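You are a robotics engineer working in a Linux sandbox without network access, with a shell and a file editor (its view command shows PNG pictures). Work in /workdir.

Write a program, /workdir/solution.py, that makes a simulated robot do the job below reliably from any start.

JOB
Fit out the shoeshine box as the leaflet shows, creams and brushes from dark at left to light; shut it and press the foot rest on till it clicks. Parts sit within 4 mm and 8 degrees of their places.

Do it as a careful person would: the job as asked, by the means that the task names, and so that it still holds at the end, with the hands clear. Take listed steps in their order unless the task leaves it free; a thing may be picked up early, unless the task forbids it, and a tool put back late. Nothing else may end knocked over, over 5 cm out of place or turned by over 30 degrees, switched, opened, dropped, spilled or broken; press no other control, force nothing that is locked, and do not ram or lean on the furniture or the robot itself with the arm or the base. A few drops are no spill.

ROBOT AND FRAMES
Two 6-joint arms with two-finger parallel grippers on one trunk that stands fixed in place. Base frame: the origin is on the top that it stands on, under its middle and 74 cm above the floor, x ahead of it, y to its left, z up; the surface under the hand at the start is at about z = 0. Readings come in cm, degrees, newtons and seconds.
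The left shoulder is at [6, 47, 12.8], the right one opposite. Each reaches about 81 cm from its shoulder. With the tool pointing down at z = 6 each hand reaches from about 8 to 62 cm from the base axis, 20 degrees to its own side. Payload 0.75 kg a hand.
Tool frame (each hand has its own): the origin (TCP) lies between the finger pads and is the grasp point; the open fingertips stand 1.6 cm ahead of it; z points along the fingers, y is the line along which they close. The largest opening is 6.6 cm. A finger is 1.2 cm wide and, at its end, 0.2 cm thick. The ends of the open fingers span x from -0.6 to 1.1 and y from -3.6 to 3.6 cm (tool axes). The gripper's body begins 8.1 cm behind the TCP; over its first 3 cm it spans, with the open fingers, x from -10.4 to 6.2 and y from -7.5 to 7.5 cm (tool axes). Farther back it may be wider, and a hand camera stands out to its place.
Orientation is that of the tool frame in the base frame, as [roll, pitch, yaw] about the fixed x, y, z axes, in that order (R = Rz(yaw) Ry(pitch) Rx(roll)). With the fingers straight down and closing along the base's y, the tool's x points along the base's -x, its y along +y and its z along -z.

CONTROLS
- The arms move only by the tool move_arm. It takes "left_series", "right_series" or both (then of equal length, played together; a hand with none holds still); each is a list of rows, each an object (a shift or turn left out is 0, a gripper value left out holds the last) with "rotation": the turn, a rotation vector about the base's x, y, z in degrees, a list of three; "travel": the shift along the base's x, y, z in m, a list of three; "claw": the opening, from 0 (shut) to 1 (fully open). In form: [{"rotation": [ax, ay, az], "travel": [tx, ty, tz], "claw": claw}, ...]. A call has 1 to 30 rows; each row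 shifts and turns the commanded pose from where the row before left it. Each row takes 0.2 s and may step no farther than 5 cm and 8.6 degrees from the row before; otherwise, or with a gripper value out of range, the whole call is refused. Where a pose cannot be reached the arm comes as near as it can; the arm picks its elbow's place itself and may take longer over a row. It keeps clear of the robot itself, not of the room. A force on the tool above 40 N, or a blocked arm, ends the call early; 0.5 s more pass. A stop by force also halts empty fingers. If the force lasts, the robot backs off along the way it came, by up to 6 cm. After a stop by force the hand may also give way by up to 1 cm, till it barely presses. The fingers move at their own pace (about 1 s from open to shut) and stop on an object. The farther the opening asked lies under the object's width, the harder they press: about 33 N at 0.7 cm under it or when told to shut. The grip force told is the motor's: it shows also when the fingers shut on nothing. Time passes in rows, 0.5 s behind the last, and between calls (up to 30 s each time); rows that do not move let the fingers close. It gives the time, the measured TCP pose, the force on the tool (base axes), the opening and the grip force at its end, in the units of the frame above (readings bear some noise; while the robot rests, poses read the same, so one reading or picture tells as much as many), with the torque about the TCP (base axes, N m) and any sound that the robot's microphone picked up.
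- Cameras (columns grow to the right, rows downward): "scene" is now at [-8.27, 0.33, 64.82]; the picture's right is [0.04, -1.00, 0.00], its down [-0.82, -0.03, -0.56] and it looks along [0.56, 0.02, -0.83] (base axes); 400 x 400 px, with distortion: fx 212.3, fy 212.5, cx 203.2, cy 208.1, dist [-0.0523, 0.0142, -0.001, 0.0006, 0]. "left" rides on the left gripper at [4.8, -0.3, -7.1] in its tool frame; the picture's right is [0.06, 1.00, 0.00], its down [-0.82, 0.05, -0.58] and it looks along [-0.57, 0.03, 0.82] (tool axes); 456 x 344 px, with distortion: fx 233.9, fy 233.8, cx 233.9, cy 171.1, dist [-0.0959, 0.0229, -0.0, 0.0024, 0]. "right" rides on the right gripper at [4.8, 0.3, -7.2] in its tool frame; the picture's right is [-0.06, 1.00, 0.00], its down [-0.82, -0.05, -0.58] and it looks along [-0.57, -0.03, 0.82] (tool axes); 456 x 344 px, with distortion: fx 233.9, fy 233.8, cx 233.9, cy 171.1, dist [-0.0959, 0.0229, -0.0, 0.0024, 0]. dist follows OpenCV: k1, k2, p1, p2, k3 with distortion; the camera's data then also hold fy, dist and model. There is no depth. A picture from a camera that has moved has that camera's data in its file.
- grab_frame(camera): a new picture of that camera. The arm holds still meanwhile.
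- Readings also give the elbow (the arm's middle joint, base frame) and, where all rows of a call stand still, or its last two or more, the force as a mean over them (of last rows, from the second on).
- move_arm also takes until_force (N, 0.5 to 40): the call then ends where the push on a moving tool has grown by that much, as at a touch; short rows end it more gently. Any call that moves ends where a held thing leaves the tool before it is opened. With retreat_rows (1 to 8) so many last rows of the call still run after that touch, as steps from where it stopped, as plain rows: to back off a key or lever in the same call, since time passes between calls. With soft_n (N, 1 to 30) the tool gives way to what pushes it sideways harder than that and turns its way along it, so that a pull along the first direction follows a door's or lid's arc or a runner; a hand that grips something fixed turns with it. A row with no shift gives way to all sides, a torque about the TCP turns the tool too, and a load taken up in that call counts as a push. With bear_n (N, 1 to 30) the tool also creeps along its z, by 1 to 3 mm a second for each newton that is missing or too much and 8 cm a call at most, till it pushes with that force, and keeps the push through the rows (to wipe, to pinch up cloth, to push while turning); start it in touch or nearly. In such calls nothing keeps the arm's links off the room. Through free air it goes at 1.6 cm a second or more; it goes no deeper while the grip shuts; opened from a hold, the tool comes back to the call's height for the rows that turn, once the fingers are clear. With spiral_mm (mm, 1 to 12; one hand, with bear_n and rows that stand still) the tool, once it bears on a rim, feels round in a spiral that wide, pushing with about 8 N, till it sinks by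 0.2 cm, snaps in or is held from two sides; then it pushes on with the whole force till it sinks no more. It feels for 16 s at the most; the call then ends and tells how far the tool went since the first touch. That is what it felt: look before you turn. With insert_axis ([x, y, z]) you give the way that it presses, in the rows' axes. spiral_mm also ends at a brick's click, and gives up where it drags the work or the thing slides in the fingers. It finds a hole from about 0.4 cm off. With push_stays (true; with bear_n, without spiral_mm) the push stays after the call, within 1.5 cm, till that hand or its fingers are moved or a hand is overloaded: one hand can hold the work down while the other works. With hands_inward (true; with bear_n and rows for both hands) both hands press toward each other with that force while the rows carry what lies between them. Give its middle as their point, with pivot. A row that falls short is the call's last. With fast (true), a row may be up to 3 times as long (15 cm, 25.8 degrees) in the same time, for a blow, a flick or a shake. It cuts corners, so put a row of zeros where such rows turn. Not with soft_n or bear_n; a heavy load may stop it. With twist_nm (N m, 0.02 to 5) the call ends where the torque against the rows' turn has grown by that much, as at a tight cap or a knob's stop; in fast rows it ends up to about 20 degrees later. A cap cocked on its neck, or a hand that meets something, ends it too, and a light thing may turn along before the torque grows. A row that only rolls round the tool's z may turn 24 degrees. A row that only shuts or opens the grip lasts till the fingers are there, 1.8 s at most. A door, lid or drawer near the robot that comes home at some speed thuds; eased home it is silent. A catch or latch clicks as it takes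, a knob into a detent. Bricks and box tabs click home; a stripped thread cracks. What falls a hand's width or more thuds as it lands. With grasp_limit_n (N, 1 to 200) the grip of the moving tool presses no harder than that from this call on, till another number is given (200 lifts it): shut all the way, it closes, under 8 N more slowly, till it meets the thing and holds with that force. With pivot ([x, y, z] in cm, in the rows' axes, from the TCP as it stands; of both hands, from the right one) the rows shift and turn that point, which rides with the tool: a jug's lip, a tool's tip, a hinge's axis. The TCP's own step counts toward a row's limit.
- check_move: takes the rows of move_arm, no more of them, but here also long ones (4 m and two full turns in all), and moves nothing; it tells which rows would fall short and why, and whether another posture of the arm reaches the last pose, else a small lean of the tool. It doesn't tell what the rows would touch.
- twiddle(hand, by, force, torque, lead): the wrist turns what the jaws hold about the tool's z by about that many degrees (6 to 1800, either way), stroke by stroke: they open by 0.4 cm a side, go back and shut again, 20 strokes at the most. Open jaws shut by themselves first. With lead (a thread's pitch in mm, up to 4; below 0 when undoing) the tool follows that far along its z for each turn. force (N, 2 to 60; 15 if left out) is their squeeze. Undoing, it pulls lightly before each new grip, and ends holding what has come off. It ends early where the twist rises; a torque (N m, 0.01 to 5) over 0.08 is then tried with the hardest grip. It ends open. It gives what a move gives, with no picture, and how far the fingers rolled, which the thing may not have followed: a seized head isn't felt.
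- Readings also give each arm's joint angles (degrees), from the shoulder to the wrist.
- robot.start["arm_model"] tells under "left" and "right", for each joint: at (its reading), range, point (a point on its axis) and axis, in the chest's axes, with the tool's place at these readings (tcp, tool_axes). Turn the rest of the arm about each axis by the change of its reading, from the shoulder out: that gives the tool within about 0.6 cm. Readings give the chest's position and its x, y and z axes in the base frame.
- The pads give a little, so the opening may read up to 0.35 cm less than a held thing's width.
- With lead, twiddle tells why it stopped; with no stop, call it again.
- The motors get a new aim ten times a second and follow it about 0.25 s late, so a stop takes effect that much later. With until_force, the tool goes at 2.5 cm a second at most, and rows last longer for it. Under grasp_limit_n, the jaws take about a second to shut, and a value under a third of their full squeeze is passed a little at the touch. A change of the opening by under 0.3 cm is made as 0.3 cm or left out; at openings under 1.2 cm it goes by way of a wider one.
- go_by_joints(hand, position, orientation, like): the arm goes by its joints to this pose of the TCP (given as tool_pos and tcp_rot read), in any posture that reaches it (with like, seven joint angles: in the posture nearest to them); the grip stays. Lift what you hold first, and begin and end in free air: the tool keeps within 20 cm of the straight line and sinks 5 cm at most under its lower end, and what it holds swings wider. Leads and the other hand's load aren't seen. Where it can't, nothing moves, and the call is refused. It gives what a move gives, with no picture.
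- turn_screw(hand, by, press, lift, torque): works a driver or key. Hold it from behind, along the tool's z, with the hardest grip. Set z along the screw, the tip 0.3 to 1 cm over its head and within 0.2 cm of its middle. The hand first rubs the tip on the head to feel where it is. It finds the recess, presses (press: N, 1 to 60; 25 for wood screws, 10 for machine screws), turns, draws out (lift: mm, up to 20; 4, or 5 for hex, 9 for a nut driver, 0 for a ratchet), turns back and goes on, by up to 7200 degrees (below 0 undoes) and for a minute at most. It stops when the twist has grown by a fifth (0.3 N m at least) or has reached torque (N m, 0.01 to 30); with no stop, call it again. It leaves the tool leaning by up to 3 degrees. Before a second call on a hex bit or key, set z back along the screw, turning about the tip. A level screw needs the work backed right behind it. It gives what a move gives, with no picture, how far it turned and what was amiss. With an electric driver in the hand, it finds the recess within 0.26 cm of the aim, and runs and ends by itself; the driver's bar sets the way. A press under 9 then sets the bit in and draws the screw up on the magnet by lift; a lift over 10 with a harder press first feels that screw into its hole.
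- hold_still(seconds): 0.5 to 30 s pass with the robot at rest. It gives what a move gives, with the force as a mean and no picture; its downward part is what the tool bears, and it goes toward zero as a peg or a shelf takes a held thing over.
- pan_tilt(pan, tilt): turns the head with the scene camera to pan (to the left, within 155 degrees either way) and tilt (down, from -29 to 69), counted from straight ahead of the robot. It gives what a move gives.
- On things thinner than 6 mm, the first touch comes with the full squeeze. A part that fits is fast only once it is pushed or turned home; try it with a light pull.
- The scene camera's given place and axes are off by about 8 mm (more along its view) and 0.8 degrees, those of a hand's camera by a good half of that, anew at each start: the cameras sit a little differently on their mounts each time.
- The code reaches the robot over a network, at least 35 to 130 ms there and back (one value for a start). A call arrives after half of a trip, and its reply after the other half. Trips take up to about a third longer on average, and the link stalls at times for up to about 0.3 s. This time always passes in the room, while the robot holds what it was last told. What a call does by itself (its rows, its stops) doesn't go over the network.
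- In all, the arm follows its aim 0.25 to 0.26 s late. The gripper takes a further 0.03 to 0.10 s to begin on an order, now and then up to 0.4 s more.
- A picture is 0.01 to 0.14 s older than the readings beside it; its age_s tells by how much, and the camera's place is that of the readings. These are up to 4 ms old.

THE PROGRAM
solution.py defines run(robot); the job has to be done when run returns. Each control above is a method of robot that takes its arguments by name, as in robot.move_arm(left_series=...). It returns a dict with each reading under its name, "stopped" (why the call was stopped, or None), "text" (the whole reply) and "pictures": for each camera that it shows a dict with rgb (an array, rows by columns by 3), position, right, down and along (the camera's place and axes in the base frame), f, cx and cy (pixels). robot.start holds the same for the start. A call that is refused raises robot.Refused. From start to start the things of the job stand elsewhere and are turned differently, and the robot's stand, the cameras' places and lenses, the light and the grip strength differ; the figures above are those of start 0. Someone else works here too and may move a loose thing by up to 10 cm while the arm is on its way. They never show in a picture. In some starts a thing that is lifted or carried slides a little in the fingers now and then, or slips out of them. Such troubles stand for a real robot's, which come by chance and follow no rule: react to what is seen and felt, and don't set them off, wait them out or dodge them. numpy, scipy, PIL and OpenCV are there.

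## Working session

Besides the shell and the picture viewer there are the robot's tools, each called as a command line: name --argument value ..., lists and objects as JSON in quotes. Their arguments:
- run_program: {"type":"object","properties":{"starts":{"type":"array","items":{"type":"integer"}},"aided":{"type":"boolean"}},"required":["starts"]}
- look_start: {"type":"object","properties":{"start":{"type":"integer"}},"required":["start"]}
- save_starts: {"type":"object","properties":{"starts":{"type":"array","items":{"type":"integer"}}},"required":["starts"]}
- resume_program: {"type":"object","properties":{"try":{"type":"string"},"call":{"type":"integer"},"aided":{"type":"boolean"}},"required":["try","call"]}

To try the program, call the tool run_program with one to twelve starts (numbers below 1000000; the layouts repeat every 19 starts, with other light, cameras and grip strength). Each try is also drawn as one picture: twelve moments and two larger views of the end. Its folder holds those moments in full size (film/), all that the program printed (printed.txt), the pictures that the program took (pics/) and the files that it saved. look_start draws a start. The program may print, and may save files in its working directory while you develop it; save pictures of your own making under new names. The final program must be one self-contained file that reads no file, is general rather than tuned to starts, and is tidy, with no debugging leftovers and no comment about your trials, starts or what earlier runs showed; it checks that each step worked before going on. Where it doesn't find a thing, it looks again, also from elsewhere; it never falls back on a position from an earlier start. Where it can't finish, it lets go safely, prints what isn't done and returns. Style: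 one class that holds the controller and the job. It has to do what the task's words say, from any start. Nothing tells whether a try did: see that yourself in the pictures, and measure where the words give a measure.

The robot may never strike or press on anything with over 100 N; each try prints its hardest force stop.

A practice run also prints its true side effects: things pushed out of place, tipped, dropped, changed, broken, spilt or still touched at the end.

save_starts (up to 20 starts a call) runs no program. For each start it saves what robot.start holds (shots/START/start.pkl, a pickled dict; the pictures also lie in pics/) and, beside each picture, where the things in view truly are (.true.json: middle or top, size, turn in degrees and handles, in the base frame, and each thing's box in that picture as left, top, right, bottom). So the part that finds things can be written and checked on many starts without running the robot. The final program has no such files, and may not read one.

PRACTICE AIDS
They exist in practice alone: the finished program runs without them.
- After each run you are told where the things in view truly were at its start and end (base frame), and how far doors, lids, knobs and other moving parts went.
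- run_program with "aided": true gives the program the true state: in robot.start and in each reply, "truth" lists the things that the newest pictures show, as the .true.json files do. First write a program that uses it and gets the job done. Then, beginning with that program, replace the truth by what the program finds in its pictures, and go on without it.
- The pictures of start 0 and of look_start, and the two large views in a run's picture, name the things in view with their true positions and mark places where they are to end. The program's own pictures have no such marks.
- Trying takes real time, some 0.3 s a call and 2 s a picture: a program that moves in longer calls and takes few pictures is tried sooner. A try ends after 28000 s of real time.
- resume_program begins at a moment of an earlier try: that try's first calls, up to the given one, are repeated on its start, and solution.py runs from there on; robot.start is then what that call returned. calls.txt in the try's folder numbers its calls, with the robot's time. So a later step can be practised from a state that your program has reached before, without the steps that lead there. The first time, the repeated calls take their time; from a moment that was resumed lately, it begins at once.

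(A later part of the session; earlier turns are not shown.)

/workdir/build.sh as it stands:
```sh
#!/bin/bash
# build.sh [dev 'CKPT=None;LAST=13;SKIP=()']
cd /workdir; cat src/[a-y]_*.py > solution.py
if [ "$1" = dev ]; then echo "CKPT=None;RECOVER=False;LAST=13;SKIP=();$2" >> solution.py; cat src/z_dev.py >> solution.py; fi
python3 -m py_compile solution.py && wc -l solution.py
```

```bash
cd /workdir && cat src/c_vision.py src/d_find.py
```

```text
# ------------------------------------------------------------------ vision

# Log colours are handled as brightness and two opponent hues.
OPPONENT = np.array([(1 / 3, 1 / 3, 1 / 3), (0.9, 0, -0.9), (-0.6, 1.2, -0.6)], np.float32).T
DARK_OFFSET = 14
# For each colour: the mean of these three, their spread, and how the first hue changes
# with the brightness. The last row is for UNKNOWN.
COLOURS = np.array([
    (4.71, -0.26, 0.02, 0.25, 0.06, 0.025, -0.02),
    (5.13, 0.38, 0.11, 0.31, 0.11, 0.04, -0.35),
    (4.34, 0.66, -0.02, 0.47, 0.16, 0.04, -0.28),
    (4.70, 0.50, 0.12, 0.52, 0.10, 0.035, -0.28),
    (4.00, 0.09, 0.01, 0.52, 0.09, 0.03, -0.03),
    (4.70, 0.66, -0.05, 0.39, 0.14, 0.07, -0.55),
    (5.40, 0.02, 0.02, 0.22, 0.06, 0.025, -0.22),
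    (5.33, 0.12, 0.05, 0.20, 0.06, 0.025, -0.43),
    (3.80, 0.06, 0.01, 0.46, 0.08, 0.025, -0.05),
    (4.19, 1.20, -0.60, 0.30, 0.20, 0.12, -0.15),
    (4.60, 0.79, 0.13, 0.35, 0.10, 0.04, -0.20),
    (4.10, 1.20, 0.40, 0.50, 0.30, 0.22, -0.04),
    (5.04, 0.10, 0.03, 0.40, 0.08, 0.03, -0.15),
    (3.67, 0.11, 0.03, 0.60, 0.10, 0.03, -0.02),
    (4.70, 0.25, 0.04, 0.70, 0.40, 0.12, 0.00)], np.float32)


def camera(picture):
    rgb = picture["rgb"].astype(np.float32) + DARK_OFFSET
    grey = rgb.mean(2)
    smooth = (cv2.GaussianBlur(grey, (0, 0), 0.5)[..., None]
              + cv2.GaussianBlur(rgb - grey[..., None], (0, 0), 0.9))
    axes = Rotation.from_matrix(np.c_[picture["right"], picture["down"], picture["along"]])
    return SimpleNamespace(
        image=np.maximum(smooth, 5), size=np.array(grey.shape[::-1]), tint=np.zeros(3),
        focal=np.array([picture["f"], picture.get("fy", picture["f"])]),
        middle=np.array([picture["cx"], picture["cy"]]),
        lens=np.array(picture.get("dist", np.zeros(5)), float),
        given=pose(axes.as_matrix(), picture["position"]))


def distort(cam, m):
    k1, k2, p1, p2, k3 = cam.lens
    x, y = m[..., 0], m[..., 1]
    r2 = np.minimum(x * x + y * y, 4)
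    radial = 1 + r2 * (k1 + r2 * (k2 + r2 * k3))
    return np.stack([x * radial + 2 * p1 * x * y + p2 * (r2 + 2 * x * x),
                     y * radial + 2 * p2 * x * y + p1 * (r2 + 2 * y * y)], -1)


def project(cam, points):
    return distort(cam, points[..., :2] / np.maximum(points[..., 2:], 0.5)) * cam.focal + cam.middle


def rays(cam, pixels):
    m = wanted = (pixels - cam.middle) / cam.focal
    for _ in range(5):
        m = m + wanted - distort(cam, m)
    return unit(np.c_[m, np.ones(len(m))])


def in_picture(cam, points, margin=3):
    pixels = project(cam, points)
    return (points[..., 2] > 2) & ((pixels > margin) & (pixels < cam.size - 1 - margin)).all(-1)


def cast(items, directions):
    """Distance, colour and normal where rays first meet a list of (shape, pose)."""
    depth = np.full(len(directions), 1e3)
    colour, normal = np.full(len(directions), UNKNOWN), np.zeros((len(directions), 3))
    for body, T in items:
        eye, R = inv(T)[:3, 3], T[:3, :3]
        among = rays_near(directions, apply(T, body.centre)[0], norm(body.half))
        local = directions[among] @ R
        for part in body.seen if len(among) else ():
            near = rays_near(local, part.centre - eye, part.radius)
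            if not len(near):
                continue
            rate = local[near] @ part.planes[:, :3].T + 1e-12
            t = -(part.planes[:, :3] @ eye + part.planes[:, 3]) / rate
            entries = np.where(rate < 0, t, -1e9)
            first, index = entries.max(1), among[near]
            hit = (first > 0) & (first < np.where(rate > 0, t, 1e9).min(1)) & (first < depth[index])
            index = index[hit]
            depth[index], colour[index] = first[hit], part.colour
            normal[index] = part.planes[entries[hit].argmax(1), :3] @ R.T
    return depth, colour, normal


def rays_near(directions, centre, radius):
    along = directions @ centre
    return np.nonzero((centre @ centre - along ** 2 < radius ** 2) & (along > -radius))[0]


def trace(cam, body, T, others):
    """The edges of a body that should show: points, pixels, normals, colours, Jacobian."""
    point, direction, face_a, face_b = np.swapaxes(body.samples, 0, 1)
    to_eye = inv(T)[:3, 3] - point
    a, b = (face_a * to_eye).sum(1), (face_b * to_eye).sum(1)
    crease = (a > 0) & (b > 0) & ((face_a * face_b).sum(1) < 0.6)
    keep = ((a * b < 0) | crease) & in_picture(cam, apply(T, point))
    point, direction = point[keep], direction[keep]
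    seen = apply(T, point)
    pixel = project(cam, seen)
    rates = np.stack([project(cam, apply(T, point + 0.01 * e)) - pixel for e in np.eye(3)], -1) * 100
    tangent = np.einsum("nij,nj->ni", rates, direction)
    normal = unit(tangent)[:, ::-1] * (-1, 1)
    sides = rays(cam, np.r_[pixel - 0.3 * normal, pixel + 0.3 * normal])
    depth, colour, facing = (v.reshape(2, len(pixel), *v.shape[1:])
                             for v in cast([(body, T), *others], sides))
    shows = ((colour[0] != colour[1]) | ((facing[0] * facing[1]).sum(1) < 0.8)
             | (np.abs(depth[0] - depth[1]) > 0.6))
    keep = (shows & (np.abs(depth.min(0) - norm(seen)) < 0.15 + 0.005 * norm(seen))
            & (norm(tangent) > 0.25 * cam.focal[0] / norm(seen)))
    if body.seen[0].colour != ROBOT:
        keep &= (colour != ROBOT).all(0)
    slope = np.einsum("nij,ni->nj", rates, normal)
    return SimpleNamespace(pixel=pixel[keep], normal=normal[keep], colour=colour[:, keep],
                           length=norm(tangent[keep]),
                           jacobian=np.c_[slope, np.radians(np.cross(point, slope))][keep])


def contrasts(cam, edges, reach):
    """How strongly the expected change of colour shows at offsets across each edge."""
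    offsets = np.arange(-reach - 1, reach + 1.01, 0.5)
    profile = 0
    for aside in (-1.2, 0, 1.2):
        start = edges.pixel + aside * edges.normal[:, ::-1] * (1, -1)
        p = (start[:, None] + offsets[:, None] * edges.normal[:, None]).astype(np.float32)
        profile += cv2.remap(cam.image, p[..., 0], p[..., 1], cv2.INTER_LINEAR,
                             borderMode=cv2.BORDER_REPLICATE) / 3
    profile = (np.log(profile) if reach > 5 else profile / profile.mean(1, keepdims=True)) @ OPPONENT
    change = 0.5 * (profile[:, 4:] - profile[:, :-4]) + profile[:, 3:-1] - profile[:, 1:-3]
    a, b = edges.colour
    known = (a != UNKNOWN) & (b != UNKNOWN) & (norm(COLOURS[b, :3] - COLOURS[a, :3]) > 0.3)
    size = norm(change)
    match = np.einsum("nok,nk->no", change, unit(COLOURS[b, :3] - COLOURS[a, :3]))
    contrast = np.where(known[:, None], 0.8 * np.maximum(match, 0) + 0.2 * size * (match > -0.3 * size), size)
    return offsets[2:-2], contrast, np.where(known, 1.0, 0.6) * np.minimum(edges.length * 0.1, 1)


def saturate(contrast):
    return contrast ** 2 / (contrast ** 2 + 0.04)


def search(J, offsets, contrast, weight, rounds=5, tries=1200):
    """Cross-entropy search for the best fit, with a unit Gaussian prior."""
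    gain = saturate(contrast)
    gain = ((gain - 0.7 * gain.mean(1, keepdims=True)) * weight[:, None]).astype(np.float32)
    random, mean, spread = np.random.default_rng(0), np.zeros(6), np.eye(6)
    for _ in range(rounds):
        u = np.r_[[mean], random.multivariate_normal(mean, spread, tries)]
        blur = max(1.0, 0.5 * np.sqrt(((J @ spread) * J).sum(1).mean()))
        index = np.clip(np.round((u @ J.T - offsets[0]) * 2).astype(int), 0, len(offsets) - 1)
        score = cv2.GaussianBlur(gain, (0, 0), blur, sigmaY=0.01)[np.arange(len(J)), index].sum(1)
        best = u[np.argsort(0.15 * (u ** 2).sum(1) - 100 * score / (weight.sum() + 10))[:tries // 25]]
        mean, spread = best.mean(0), 1.3 * np.cov(best.T) + 1e-6 * np.eye(6)
    return mean


def refine(J, offsets, contrast, weight, u, widths):
    """Robust least squares onto the nearest contrast peaks; gives the data's information."""
    a, b, c = contrast[:, :-2], contrast[:, 1:-1], contrast[:, 2:]
    is_peak = (b > a) & (b >= c)
    order = np.argsort(-b * is_peak, 1)[:, :5]
    place = offsets[1:-1] + 0.25 * (a - c) / np.minimum(a - 2 * b + c, -1e-6) * is_peak
    place, height = (np.take_along_axis(v, order, 1) for v in (place, saturate(b * is_peak)))
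    step = np.zeros(6)
    for width in widths:
        share = height * np.exp(-0.5 * ((place - (J @ step)[:, None]) / width) ** 2)
        share *= (weight / (3 * width ** 2) / (share.sum(1) + 0.15))[:, None]
        information = (J.T * share.sum(1)) @ J
        step = np.linalg.solve(information + np.eye(6), J.T @ (share * place).sum(1) - u)
    found = (height * np.exp(-0.5 * (place - (J @ step)[:, None]) ** 2)).max(1)
    return u + step, information, found


def align(cam, body, T, covariance, others):
    """Fit a body, expected at pose T in the camera's frame, to the picture's edges.

    The result's small motion is root @ u, where u has a unit Gaussian prior."""
    values, vectors = np.linalg.eigh(covariance)
    root, u = vectors * np.sqrt(np.maximum(values, 1e-10)), np.zeros(6)
    edges = trace(cam, body, T, others)
    if len(edges.pixel) < 12:
        return None
    J = edges.jacobian @ root
    doubt = np.percentile(norm(J), 80)
    if doubt > 1.5:
        u = search(J, *contrasts(cam, edges, int(min(3 * doubt + 4, 40))))
    for reach, widths in ((6, (2.2, 2.2, 1.6, 1.6, 1.2)), (4, (1.5, 1.2, 1, 0.8, 0.8, 0.8)))[int(doubt < 0.7):]:
        if u.any():
            edges = trace(cam, body, T @ motion(root @ u), others)
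        if len(edges.pixel) < 12:
            return None
        offsets, contrast, weight = contrasts(cam, edges, reach)
        u, information, edges.found = refine(edges.jacobian @ root, offsets, contrast, weight, u, widths)
    return SimpleNamespace(root=root, u=u, information=information, pose=T @ motion(root @ u),
                           quality=edges.found @ weight / weight.sum(), amount=weight.sum(), edges=edges)


# ---------------------------------------------------------- finding things

def grid(low, high, step):
    return np.stack(np.meshgrid(*(np.arange(a, b, step) for a, b in zip(low, high))), -1).reshape(-1, 2)


def misfit(cam, pixels, colour):
    """How the colours at some pixels differ from the expected ones, and the usual spread of that."""
    column, row = np.round(pixels).astype(int).T
    error = np.log(cam.image[row, column]) @ OPPONENT - COLOURS[colour, :3]
    error[:, 1] -= COLOURS[colour, 6] * error[:, 0]
    return error - cam.tint, COLOURS[colour, 3:6]


def likelihood(cam, pixels, colour):
    """Log density of the colours at some pixels, with a floor for whatever is not modelled."""
    error, usual = misfit(cam, pixels, colour)
    return np.log(np.exp(-0.5 * ((error / usual) ** 2).sum(-1)) / usual.prod(-1) + 12)


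def balance(cam, items):
    """Estimate the picture's exposure and colour cast from the things that are known."""
    pixels = grid((4, 4), cam.size - 4, 8)
    colour = cast(items, rays(cam, pixels))[1]
    known = (colour != UNKNOWN) & (colour != ROBOT)
    for slack in (3, 2, 1.5, 1):
        error, usual = misfit(cam, pixels[known], colour[known])
        weight = np.exp(-0.5 * ((error / usual / slack) ** 2).sum(1))[:, None] / usual ** 2
        prior = 30 / np.array([0.25, 0.07, 0.02]) ** 2
        cam.tint = cam.tint + ((weight * error).sum(0) - prior * cam.tint) / (weight.sum(0) + prior)


def evidence(cam, body, T, others):
    """Compare the picture with and without a body.

    Gives the mean gain in log likelihood, the number of pixels, and the share of it that shows."""
    points = apply(T, body.corners)
    pixels = np.clip(project(cam, points), 0, cam.size - 1)
    low, high = pixels.min(0), pixels.max(0)
    step = max(1, round(np.sqrt(np.prod(high - low) / 1200)))
    pixels = grid(np.ceil(low), high, step)
    directions = rays(cam, pixels)
    depth, colour, _ = cast([(body, T)], directions)
    pixels, directions, depth, colour = (v[colour != UNKNOWN] for v in (pixels, directions, depth, colour))
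    behind, other, _ = cast(others, directions)
    shows = depth < behind + 0.05
    gain = likelihood(cam, pixels[shows], colour[shows]) - likelihood(cam, pixels[shows], other[shows])
    inside = in_picture(cam, apply(T, body.samples[::3, 0]), 0).mean()
    return SimpleNamespace(gain=gain.sum() / (len(gain) + 1), pixels=len(gain) * step ** 2,
                           share=inside * len(gain) / (len(shows) + 1))


def surprises(cam, items):
    """For every second pixel: how much better each colour explains it than the known things do."""
    pixels = grid((0, 0), cam.size, 2)
    directions = rays(cam, pixels)
    depth, colour, _ = cast(items, directions)
    gains = np.array([likelihood(cam, pixels, each) for each in range(ROBOT)]) - likelihood(cam, pixels, colour)
    return SimpleNamespace(directions=directions, depth=depth, gains=gains * (colour != ROBOT), colour=colour)


def skin(body, random, count=500):
    """Evenly spread points on a body's surface, with their normals and colours."""
    triangles, normals = (np.vstack([getattr(s, key) for s in body.solids]) for key in ("triangles", "normals"))
    colours = np.concatenate([[s.colour] * len(s.normals) for s in body.solids])
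    areas = norm(np.cross(triangles[:, 1] - triangles[:, 0], triangles[:, 2] - triangles[:, 0]))
    k = random.choice(len(areas), count, p=areas / areas.sum())
    points = np.einsum("nk,nkj->nj", random.dirichlet((1, 1, 1), count), triangles[k])
    bare = np.min([distance(s, points + 0.05 * normals[k]) for s in body.solids], 0) > 0
    return SimpleNamespace(points=points[bare], normals=normals[k][bare], colours=colours[k][bare])


def colour_scores(cam, surprise, surface, poses, count):
    """How much of the picture a body would explain at each of many poses in the camera's frame."""
    points = apply(poses, surface.points[:count])
    ranges = norm(points)
    facing = -(surface.normals[:count] @ np.swapaxes(poses[:, :3, :3], 1, 2) * points).sum(-1) / ranges
    cells = np.round(project(cam, points) / 2).astype(int)
    size = (cam.size + 1) // 2
    inside = ((cells >= 0) & (cells < size)).all(-1) & (points[..., 2] > 2)
    cells = (cells[..., 1] * size[0] + cells[..., 0]) * inside
    shows = inside & (ranges < surprise.depth[cells] + 0.8) & (facing > 0)
    return (surprise.gains[surface.colours[:count], cells] * shows * facing / ranges ** 2).mean(1)


def candidates(cam, view, surprise, body, rests, ground, count=3):
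    """The likeliest poses of a body that lies in one of some attitudes, turned about z, on the ground."""
    random, W, eye = np.random.default_rng(0), inv(view), view[:3, 3]
    surface, size = skin(body, random), norm(body.half)
    directions = surprise.directions @ view[:3, :3].T
    floors = ground(eye + surprise.depth[:, None] * directions, 6)
    weights = np.maximum(surprise.gains - 1, 0)[surface.colours[:30]].mean(0) * np.isfinite(floors) + 1e-12
    seeds = random.choice(len(weights), 5000, p=weights / weights.sum())
    poses = pose(turn(2, random.uniform(0, 360, len(seeds)))) @ random.choice(rests, len(seeds))
    anchors = apply(poses, random.choice(surface.points, (len(seeds), 1)))[:, 0]
    reach = (anchors[:, 2] + np.maximum(floors[seeds], 0) - eye[2]) / np.minimum(directions[seeds, 2], -0.05)
    poses = shifted(poses, (eye + reach[:, None] * directions[seeds] - anchors) * (1, 1, 0))
    for stride, samples, kept in ((0.16, 60, 40), (0.09, 100, 24), (0.05, 150, 12), (0.025, 250, 6), (0, 400, count)):
        centres = apply(poses, body.centre[None])[:, 0]
        floors = ground(centres, 0)
        laid = shifted(poses, np.maximum(floors, 0)[:, None] * Z)
        costs = np.where(np.isfinite(floors), -colour_scores(cam, surprise, surface, W @ laid, samples), np.inf)
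        marks = np.c_[centres, 0.3 * np.abs(poses[:, :3, :3] @ body.half)]
        best = spaced(marks, np.where(costs < 0, costs, np.inf), kept, 0.3 * size)
        if not stride or not len(best):
            return laid[best]
        steps = random.normal(size=(30, len(best), 3)) * stride * (np.arange(30) > 0)[:, None, None]
        poses = slid(body, poses[best], steps * (size, size, 80)).reshape(-1, 4, 4)


@lru_cache(maxsize=None)
def rests_of(kind):
    """The poses in which a part can lie on the plane z = 0; half of them are upright."""
    body = SHAPES[kind]
    planes = np.unique(np.round(ConvexHull(body.corners).equations, 3) + 0.0, axis=0)
    gaps = planes[:, :3] @ body.centre + planes[:, 3]
    feet = body.centre - gaps[:, None] * planes[:, :3]
    outside = (feet @ planes[:, :3].T + planes[:, 3] + 0.01 > 0).sum(1) > 1
    rests = [pose(Rotation.align_vectors(-Z, plane[:3])[0].as_matrix(), -plane[3] * Z) for plane in planes[~outside]]
    return np.array(rests + [at()] * len(rests))


def slid(body, T, steps):
    """Poses of a body after shifts along x and y and turns about the vertical through its middle."""
    centre = apply(T, body.centre[None])[..., 0, :]
    return shifted(pose(turn(2, steps[..., 2])) @ shifted(T, -centre), centre + steps * (1, 1, 0))


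def polish(view, surprise, body, T):
    """Slide a body to where its outline covers most of what is unexplained."""
    W, size = inv(view), norm(body.half)
    cells = rays_near(surprise.directions, apply(W @ T, body.centre)[0], 1.3 * size)
    cells = np.random.default_rng(0).permutation(cells)[:5000]

    def covered(place):
        depth, colour, _ = cast([(body, W @ place)], surprise.directions[cells])
        return surprise.gains[colour, cells] @ ((colour != UNKNOWN) & (depth < surprise.depth[cells] + 0.5))

    best, stride = covered(T), 0.1
    for _ in range(20):
        trials = slid(body, T, np.r_[np.eye(3), -np.eye(3)] * stride * (size, size, 60))
        scores = [covered(trial) for trial in trials]
        if max(scores) > best:
            best, T = max(scores), trials[np.argmax(scores)]
        elif stride < 0.03:
            break
        else:
            stride /= 2
    return T


def spaced(marks, costs, count, apart):
    """The indices of some cheap choices whose marks lie apart."""
    costs, chosen = costs.copy(), []
    while len(chosen) < count and np.isfinite(costs.min()):
        chosen.append(costs.argmin())
        costs[norm(marks - marks[chosen[-1]]) < apart] = np.inf
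    return np.array(chosen, int)


def lying(body, T, doubt):
    """The covariance of a body's pose from its doubt along and about the base's axes."""
    return spread(doubt, inv(T) @ at(*apply(T, body.centre)[0]))


def judge(cam, view, body, rest, others):
    """Fit a body near a pose in the base frame, and rate the fit by its edges and its colours."""
    slack = 0.3 + 0.03 * norm(body.half)
    fit = align(cam, body, inv(view) @ rest, lying(body, rest, (slack, slack, 0.3, 1.2, 1.2, 4)), others)
    if fit:
        fit.rest, fit.seen = rest, evidence(cam, body, fit.pose, others)
        fit.score = fit.quality ** 2 * np.clip(fit.seen.gain + 0.5, 0, 4) * np.sqrt(fit.seen.pixels)
    return fit


def find(cam, view, surprise, body, rests, ground, others):
    """The best fit of a body that rests somewhere in a picture, tried both ways round."""
    fits, size = [], norm(body.half)
    for rank, T in enumerate(candidates(cam, view, surprise, body, rests, ground)):
        for turned in slid(body, T, np.outer((0, 180), Z)):
            rest = polish(view, surprise, body, turned) if size > 20 or not rank else turned
            fits.append(judge(cam, view, body, rest, others))
    return max(filter(None, fits), key=lambda fit: fit.score, default=None)


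def convincing(fit, kind):
    least = 0.33 if kind == "leaflet" else 0.48
    return bool(fit) and fit.quality > least and fit.seen.gain > 0.3 and fit.seen.share > 0.55 and fit.score > 20
```

```bash
cd /workdir && cut -c1-190 runs/016_start10/dev.txt
```

```text
 anchor 3 left [ 0.29 -0.06 -0.39 -0.16 -0.06  0.14] [ 0.42  0.09  0.05 -1.08  0.15  0.41]
 anchor 6 right [ 0.46 -0.23 -0.15 -0.29 -0.09  0.33] [ 0.99  0.16  1.02 -1.84 -0.87  1.11]
RECOVER 6
  look 8 scene box [] | None None bad: []
 adopt 8 scene board [51.4  3.8  0.   0.   0.   0.1] q0.69 g1.2 sh1.00 sc87
 adopt 8 scene leaflet [19.6  3.1 -0.  -0.  -0.  -2.3] q0.45 g3.7 sh0.99 sc69
 adopt 8 scene box [48.1 -0.4  0.9 -0.   0.  -0.3] q0.60 g2.0 sh1.00 sc51
 adopt 8 scene lid [ 51.7 -29.6   0.9   0.    0.   89.7] q0.76 g2.3 sh1.00 sc72
  look 10 left box 0.80 | None None bad: []
 adopt 10 left cream brush [  56.3   38.1    0.9    0.     0.  -179.7] q0.79 g3.9 sh0.93 sc146
 adopt 10 left brown cream [49.2 38.9  0.9  0.  -0.  58.2] q0.75 g2.0 sh1.00 sc76
 adopt 10 left short divider [ 39.4  26.4   0.9  -0.   -0.  -90.1] q0.67 g2.9 sh1.00 sc72
 adopt 10 left black cream [ 49.3  30.9   0.9   0.   -0.  133.1] q0.62 g1.9 sh1.00 sc46
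 adopt 10 left foot rest [63.7 23.5  0.9  0.  -0.   1. ] q0.57 g2.2 sh1.00 sc38
 adopt 10 left dauber [  56.9   21.4    0.9    0.    -0.  -172.3] q0.61 g2.3 sh1.00 sc34
 adopt 10 left short divider [39.4 21.4  0.9 -0.   0.  89.7] q0.65 g2.5 sh1.00 sc62
 adopt 10 left dauber [  56.8   27.4    0.9    0.    -0.  -129.9] q0.61 g1.6 sh1.00 sc27
  look 13 right box 0.59 | None None bad: []
  look 16 left box 0.70 | None None bad: []
  look 18 left box 0.76 | None None bad: []
 adopt 18 left white cream [49.3 23.   0.9 -0.   0.  68.5] q0.72 g4.4 sh0.93 sc124
 adopt 18 left black brush [  63.9   38.     0.9   -0.    -0.  -179.7] q0.73 g2.9 sh0.96 sc92
  look 20 left box 0.67 | None None bad: []
  look 22 left box 0.70 | None None bad: []
  look 25 right box 0.58 | None None bad: ['board']
  look 28 left box 0.66 | None None bad: []
 adopt 28 left shoe horn [  39.3   39.5    0.9   -0.     0.  -178.7] q0.71 g1.6 sh1.00 sc50
  look 30 left box 0.69 | None None bad: []
 adopt 30 left short divider [ 39.3  31.5   0.9   0.   -0.  -89.3] q0.58 g2.6 sh0.98 sc39
  look 32 left box 0.67 | None None bad: []
 adopt 32 left long divider [63.7 -0.6  0.9 -0.   0.  -0.8] q0.48 g3.0 sh0.66 sc34
  look 35 right box 0.62 | None None bad: []
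 found board [51.2  5.6  0.6] votes 0
 found leaflet [19.2  3.2 -1.5] votes 0
 found box [47.7  0.1  0.6] votes 301
 found lid [ 51.5 -29.3  90.1] votes 0
 found cream brush [  56.4   38.3 -179.4] votes 0
 found brown cream [49.4 39.2 58.6] votes 0
 found short divider [ 39.4  26.5 -89.3] votes 0
 found black cream [ 49.4  31.2 133.6] votes 0
 found foot rest [63.8 23.9  1.2] votes 42
 found dauber [  57.1   21.7 -171.8] votes 0
 found short divider [39.5 21.5 90.7] votes 0
 found dauber [  57.    27.7 -129.4] votes 0
 found white cream [49.5 23.1 68.8] votes 0
 found black brush [ 63.7  38.3 180. ] votes 0
 found shoe horn [  39.3   39.6 -179. ] votes 0
 found short divider [ 39.4  31.5 -89.3] votes 0
 found long divider [63.8 -0.2  0.7] votes 46
STEP 0 long divider call 35 clock 79.1 cpu 15
 plan right 6.04 p[ 63.8 -10.    4.6] z[ 0.14  0.85 -0.5 ] cam[-0.1 -0.5 -0.9] [ 20.  62.  41.  63.  58. -88.]
  look 38 scene box 0.60 | None None bad: []
  look 39 right box 0.69 | q 0.64 [63.8  -0.29  0.9   0.09  0.02  0.65] bad: []
  look 41 right box 0.72 | q 0.65 [63.75 -0.35  0.89  0.12  0.09  0.7 ] bad: []
 holds 44 right width 0.69 miss [ 0.02 -0.1  -0.02 -9.07  0.09 -5.17]
  look 46 right box 0.67 | q 0.71 [64.32 -0.12  2.78 -2.23 -0.42 -7.22] bad: []
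 way 0.86 p[-0.1 -9.6  3.7] z[ 0.    0.88 -0.48] cam[-0.  -0.5 -0.9] -> p[0.  6.5 3.2] z[ 0.   -0.34 -0.94] cam[ 0.   0.9 -0.3] at [42.  0. 15.  4. -9.  7.]
  look 48 right box 0.53 | q 0.75 [42.57  0.23 15.5   3.68 -9.94  5.84] bad: []
 plan left 0.86 p[41.3  6.5 19. ] z[ 0.2  -0.27 -0.94] cam[-0.   1.  -0.3] [-48.  23.  68.  -2.  70.  38.]
  look 51 left box 0.54 | q 0.67 [ 42.45   0.31  15.61   4.46 -10.03   5.6 ] bad: []
  look 53 left box 0.52 | q 0.58 [ 42.4    0.33  15.66   4.47 -10.05   5.54] bad: []
 holds 58 left width 0.48 miss [-0.09  0.14 -0.22 -0.47 -0.46 -0.12]
  look 61 right box 0.54 | q 0.71 [42.23  0.25 15.89  2.76 -9.83  5.61] bad: ['black cream']
 put left [0.  0.  0.1 0.  0.  0. ] p[47.5  5.4  4.7] z[-0.   -0.3  -0.95] cam[ 0.   1.  -0.3] [-41.  45.  57. -15.  67.  54.]
  look 66 right box 0.58 | q 0.68 [ 0.28 -0.92  8.74  1.7  -0.09 14.89] bad: []
  look 67 left box 0.63 | q 0.50 [ 0.11 -0.95  8.76  1.63 -0.14 14.63] bad: []
    glide 68 [-0.16  0.08  7.59  0.41  0.13 15.25] F [5.5, -5.4, 0.2] 0.48
    glide 69 [ 0.06 -0.03  5.84 -0.29 -0.04 15.22] F [0.2, -0.2, 1.1] 0.48
    glide 70 [-0.03  0.09  5.83 -0.11  0.19 -0.16] F [-6.0, 3.2, -0.4] 0.48
  look 71 right box 0.62 | q 0.79 [-0.02  0.06  5.81 -0.03 -0.05 -0.03] bad: []
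  look 72 left box 0.66 | q 0.61 [-0.08  0.04  5.83 -0.06 -0.07 -0.02] bad: []
    glide 73 [ 0.06  0.1   5.07  0.11 -0.03  0.03] F [-2.4, 0.9, 0.6] 0.48
    nudge 74 [ 0.05  0.03  4.91  0.11 -0.12 -0.04] F [-0.3, 2.0, 3.0] 0.48
    wiggle 75 [ 0.    0.05  3.59  0.4  -0.4   0.03] F [-1.1, 2.4, -0.9] 0.48
  look 76 right box 0.60 | q 0.61 [-0.01 -0.01  3.8  -1.39 -0.58 -0.08] bad: []
  look 77 left box 0.64 | q 0.66 [-0.06  0.01  3.86 -1.57 -0.51 -0.21] bad: []
    wiggle 78 [ 0.01 -0.03  3.33 -1.57 -0.4  -0.17] F [-0.3, 2.4, 5.6] 0.48
  look 79 right box 0.61 | q 0.63 [-0.02 -0.09  3.51 -2.93 -0.34 -0.38] bad: []
  look 80 left box 0.59 | q 0.65 [-0.06 -0.05  3.54 -2.97 -0.13 -0.39] bad: []
    wiggle 81 [ 0.08 -0.12  3.5  -3.3  -0.37 -0.03] F [-7.1, 6.6, 3.7] 0.48
  look 82 right box 0.61 | q 0.63 [ 0.   -0.1   3.46 -2.88 -0.42 -0.37] bad: []
  look 83 left box 0.60 | q 0.68 [-0.06 -0.05  3.46 -2.9  -0.12 -0.38] bad: []
    wiggle 84 [ 0.03 -0.11  3.39 -2.92 -0.42 -0.05] F [-5.2, 7.2, 4.1] 0.48
  look 85 right box 0.60 | q 0.63 [-0.01 -0.11  3.39 -2.8  -0.49 -0.24] bad: []
  look 86 left box 0.62 | q 0.71 [-0.04 -0.07  3.41 -2.85 -0.22 -0.23] bad: []
    wiggle 87 [ 0.04 -0.12  3.31 -2.75 -0.26 -0.12] F [-2.0, 3.8, 5.8] 0.48
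  look 88 right box 0.61 | q 0.61 [ 0.01 -0.13  3.33 -2.78 -0.43 -0.27] bad: []
  look 89 left box 0.61 | q 0.71 [-0.01 -0.07  3.36 -2.78 -0.3  -0.19] bad: []
    wiggle 90 [ 0.06 -0.11  3.25 -2.91 -0.37  0.05] F [-0.8, 2.3, 8.3] 0.48
  look 91 right box 0.60 | q 0.62 [ 0.04 -0.11  3.23 -2.67 -0.56 -0.08] bad: []
  look 92 left box 0.60 | q 0.73 [-0.01 -0.08  3.24 -2.72 -0.41  0.01] bad: []
    wiggle 93 [ 0.08 -0.1   3.12 -2.63 -0.46  0.01] F [-2.7, 4.3, 4.6] 0.48
  look 94 right box 0.59 | q 0.62 [ 0.06 -0.11  3.14 -2.7  -0.63  0.  ] bad: []
  look 95 left box 0.59 | q 0.73 [ 0.03 -0.07  3.17 -2.72 -0.45  0.05] bad: []
    nudge 96 [-0.04 -0.1   3.22 -2.35 -0.09  0.03] F [-1.2, 1.0, -0.1] 0.48
  felt False h 3.71 box [47.49 -0.06  0.25]
    glide 97 [ 0.03 -0.1   5.87 -0.02 -0.38 -0.13] F [-4.2, 4.6, 0.4] 0.48
  look 98 right box 0.63 | q 0.79 [ 0.13 -0.06  5.85  0.   -0.97  0.42] bad: []
  look 99 left box 0.66 | q 0.63 [ 0.09  0.01  5.84 -0.04 -0.8   0.45] bad: []
    glide 100 [ 0.17 -0.02  5.44  0.03 -0.22  0.28] F [-2.3, 3.2, 0.6] 0.48
    nudge 101 [ 0.32 -0.    5.13 -0.17 -0.32  0.49] F [0.4, 3.6, 2.2] 0.48
    wiggle 102 [ 0.03  0.    4.16 -0.18 -0.31  0.06] F [-2.6, 5.2, 0.3] 0.48
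  look 103 right box 0.60 | q 0.74 [ 0.11 -0.1   4.67 -4.35 -0.65  0.47] bad: []
  look 104 left box 0.63 | q 0.76 [ 0.1  -0.07  4.7  -4.39 -0.64  0.41] bad: []
    wiggle 105 [ 0.11 -0.11  4.63 -4.88 -1.01  0.06] F [-1.0, 4.6, 4.6] 0.48
    wiggle 106 [ 0.1  -0.12  4.58 -4.88 -1.01  0.06] F [-2.2, 4.0, 5.5] 0.48
    wiggle 107 [ 0.11 -0.14  4.51 -4.88 -1.1  -0.02] F [-1.9, 3.7, 6.3] 0.48
    wiggle 108 [ 0.12 -0.15  4.49 -5.08 -1.3   0.13] F [-2.2, 3.2, 2.1] 0.48
    wiggle 109 [ 0.1  -0.18  4.46 -5.29 -1.57  0.01] F [-2.7, 3.0, 2.8] 0.48
    nudge 110 [-0.22 -0.1   4.71 -4.58 -0.99 -0.44] F [-2.8, 3.1, -0.6] 0.48
  felt False h 5.67 box [47.5  -0.06  0.32]
    glide 111 [-0.12 -0.07  5.65  0.06  0.28 -0.32] F [-5.0, 4.9, 0.3] 0.48
  look 112 right box 0.62 | q 0.74 [-0.1   0.04  5.49  1.46 -0.06 -0.49] bad: []
  look 113 left box 0.65 | q 0.64 [-0.17  0.04  5.54  1.3  -0.02 -0.72] bad: []
    glide 114 [-0.   -0.03  4.6   0.27  0.4  -0.05] F [5.5, -5.2, -0.2] 0.48
    nudge 115 [-0.07 -0.    4.59  0.27  0.59 -0.1 ] F [1.6, -0.6, 0.2] 0.48
    wiggle 116 [ 0.3  -0.02  4.19 -0.04  0.11  0.11] F [-3.3, 1.8, -0.1] 0.48
  look 117 right box 0.61 | q 0.67 [ 0.32 -0.01  4.25 -0.53  0.07  0.35] bad: []
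  look 118 left box 0.63 | q 0.68 [ 0.27  0.01  4.28 -0.6   0.14  0.29] bad: []
    wiggle 119 [ 0.23 -0.02  3.98 -0.45  0.13  0.17] F [0.0, 0.2, 2.9] 0.48
  look 120 right box 0.61 | q 0.65 [ 0.26 -0.01  3.95 -0.23 -0.02  0.53] bad: []
  look 121 left box 0.62 | q 0.70 [ 0.19  0.01  3.98 -0.31  0.1   0.48] bad: []
    wiggle 122 [ 0.12 -0.03  3.7  -0.32  0.27  0.07] F [-5.4, 4.0, 0.2] 0.48
  look 123 right box 0.61 | q 0.61 [0.12 0.01 3.66 0.03 0.27 0.14] bad: []
  look 124 left box 0.62 | q 0.70 [ 0.05  0.05  3.72 -0.1   0.32  0.06] bad: []
    wiggle 125 [0.11 0.   3.26 0.21 0.43 0.08] F [-5.5, 4.6, 0.4] 0.48
  look 126 right box 0.61 | q 0.62 [ 0.07 -0.04  3.35 -0.6   0.78  0.08] bad: []
  look 127 left box 0.58 | q 0.70 [ 0.03 -0.02  3.36 -0.61  0.8   0.09] bad: []
    wiggle 128 [ 0.1  -0.07  2.66 -0.58  0.9  -0.22] F [-3.7, 3.4, 0.7] 0.48
  look 129 right box 0.60 | q 0.61 [ 0.05 -0.1   2.92 -2.66  0.75  0.01] bad: []
  look 130 left box 0.56 | q 0.73 [ 0.03 -0.03  2.96 -2.65  0.77  0.13] bad: []
    wiggle 131 [ 0.14 -0.1   2.87 -2.82  0.59  0.23] F [-3.7, 3.9, 5.8] 0.48
  look 132 right box 0.61 | q 0.62 [ 0.08 -0.07  2.85 -2.57  0.44  0.24] bad: []
  look 133 left box 0.58 | q 0.73 [ 0.04 -0.04  2.89 -2.61  0.49  0.21] bad: []
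    nudge 134 [ 0.09 -0.08  3.03 -2.47  0.59  0.1 ] F [-5.3, 2.8, 1.3] 0.48
  felt True h 3.55 box [47.55 -0.15  0.11]
  look 137 right box 0.63 | q 0.80 [ 0.07  0.01  0.08  0.33 -0.96  0.28] bad: []
  look 138 left box 0.65 | q 0.77 [ 0.06  0.01  0.07  0.25 -0.74  0.19] bad: []
  sits True 0.15 [ 0.06  0.01  0.07  0.25 -0.74  0.19]
STEP 1 short divider call 138 clock 236.6 cpu 28
END 138 236.6 28
```

```bash
cd /workdir
./build.sh dev 'LAST=13'
```

```text
2080 solution.py
```

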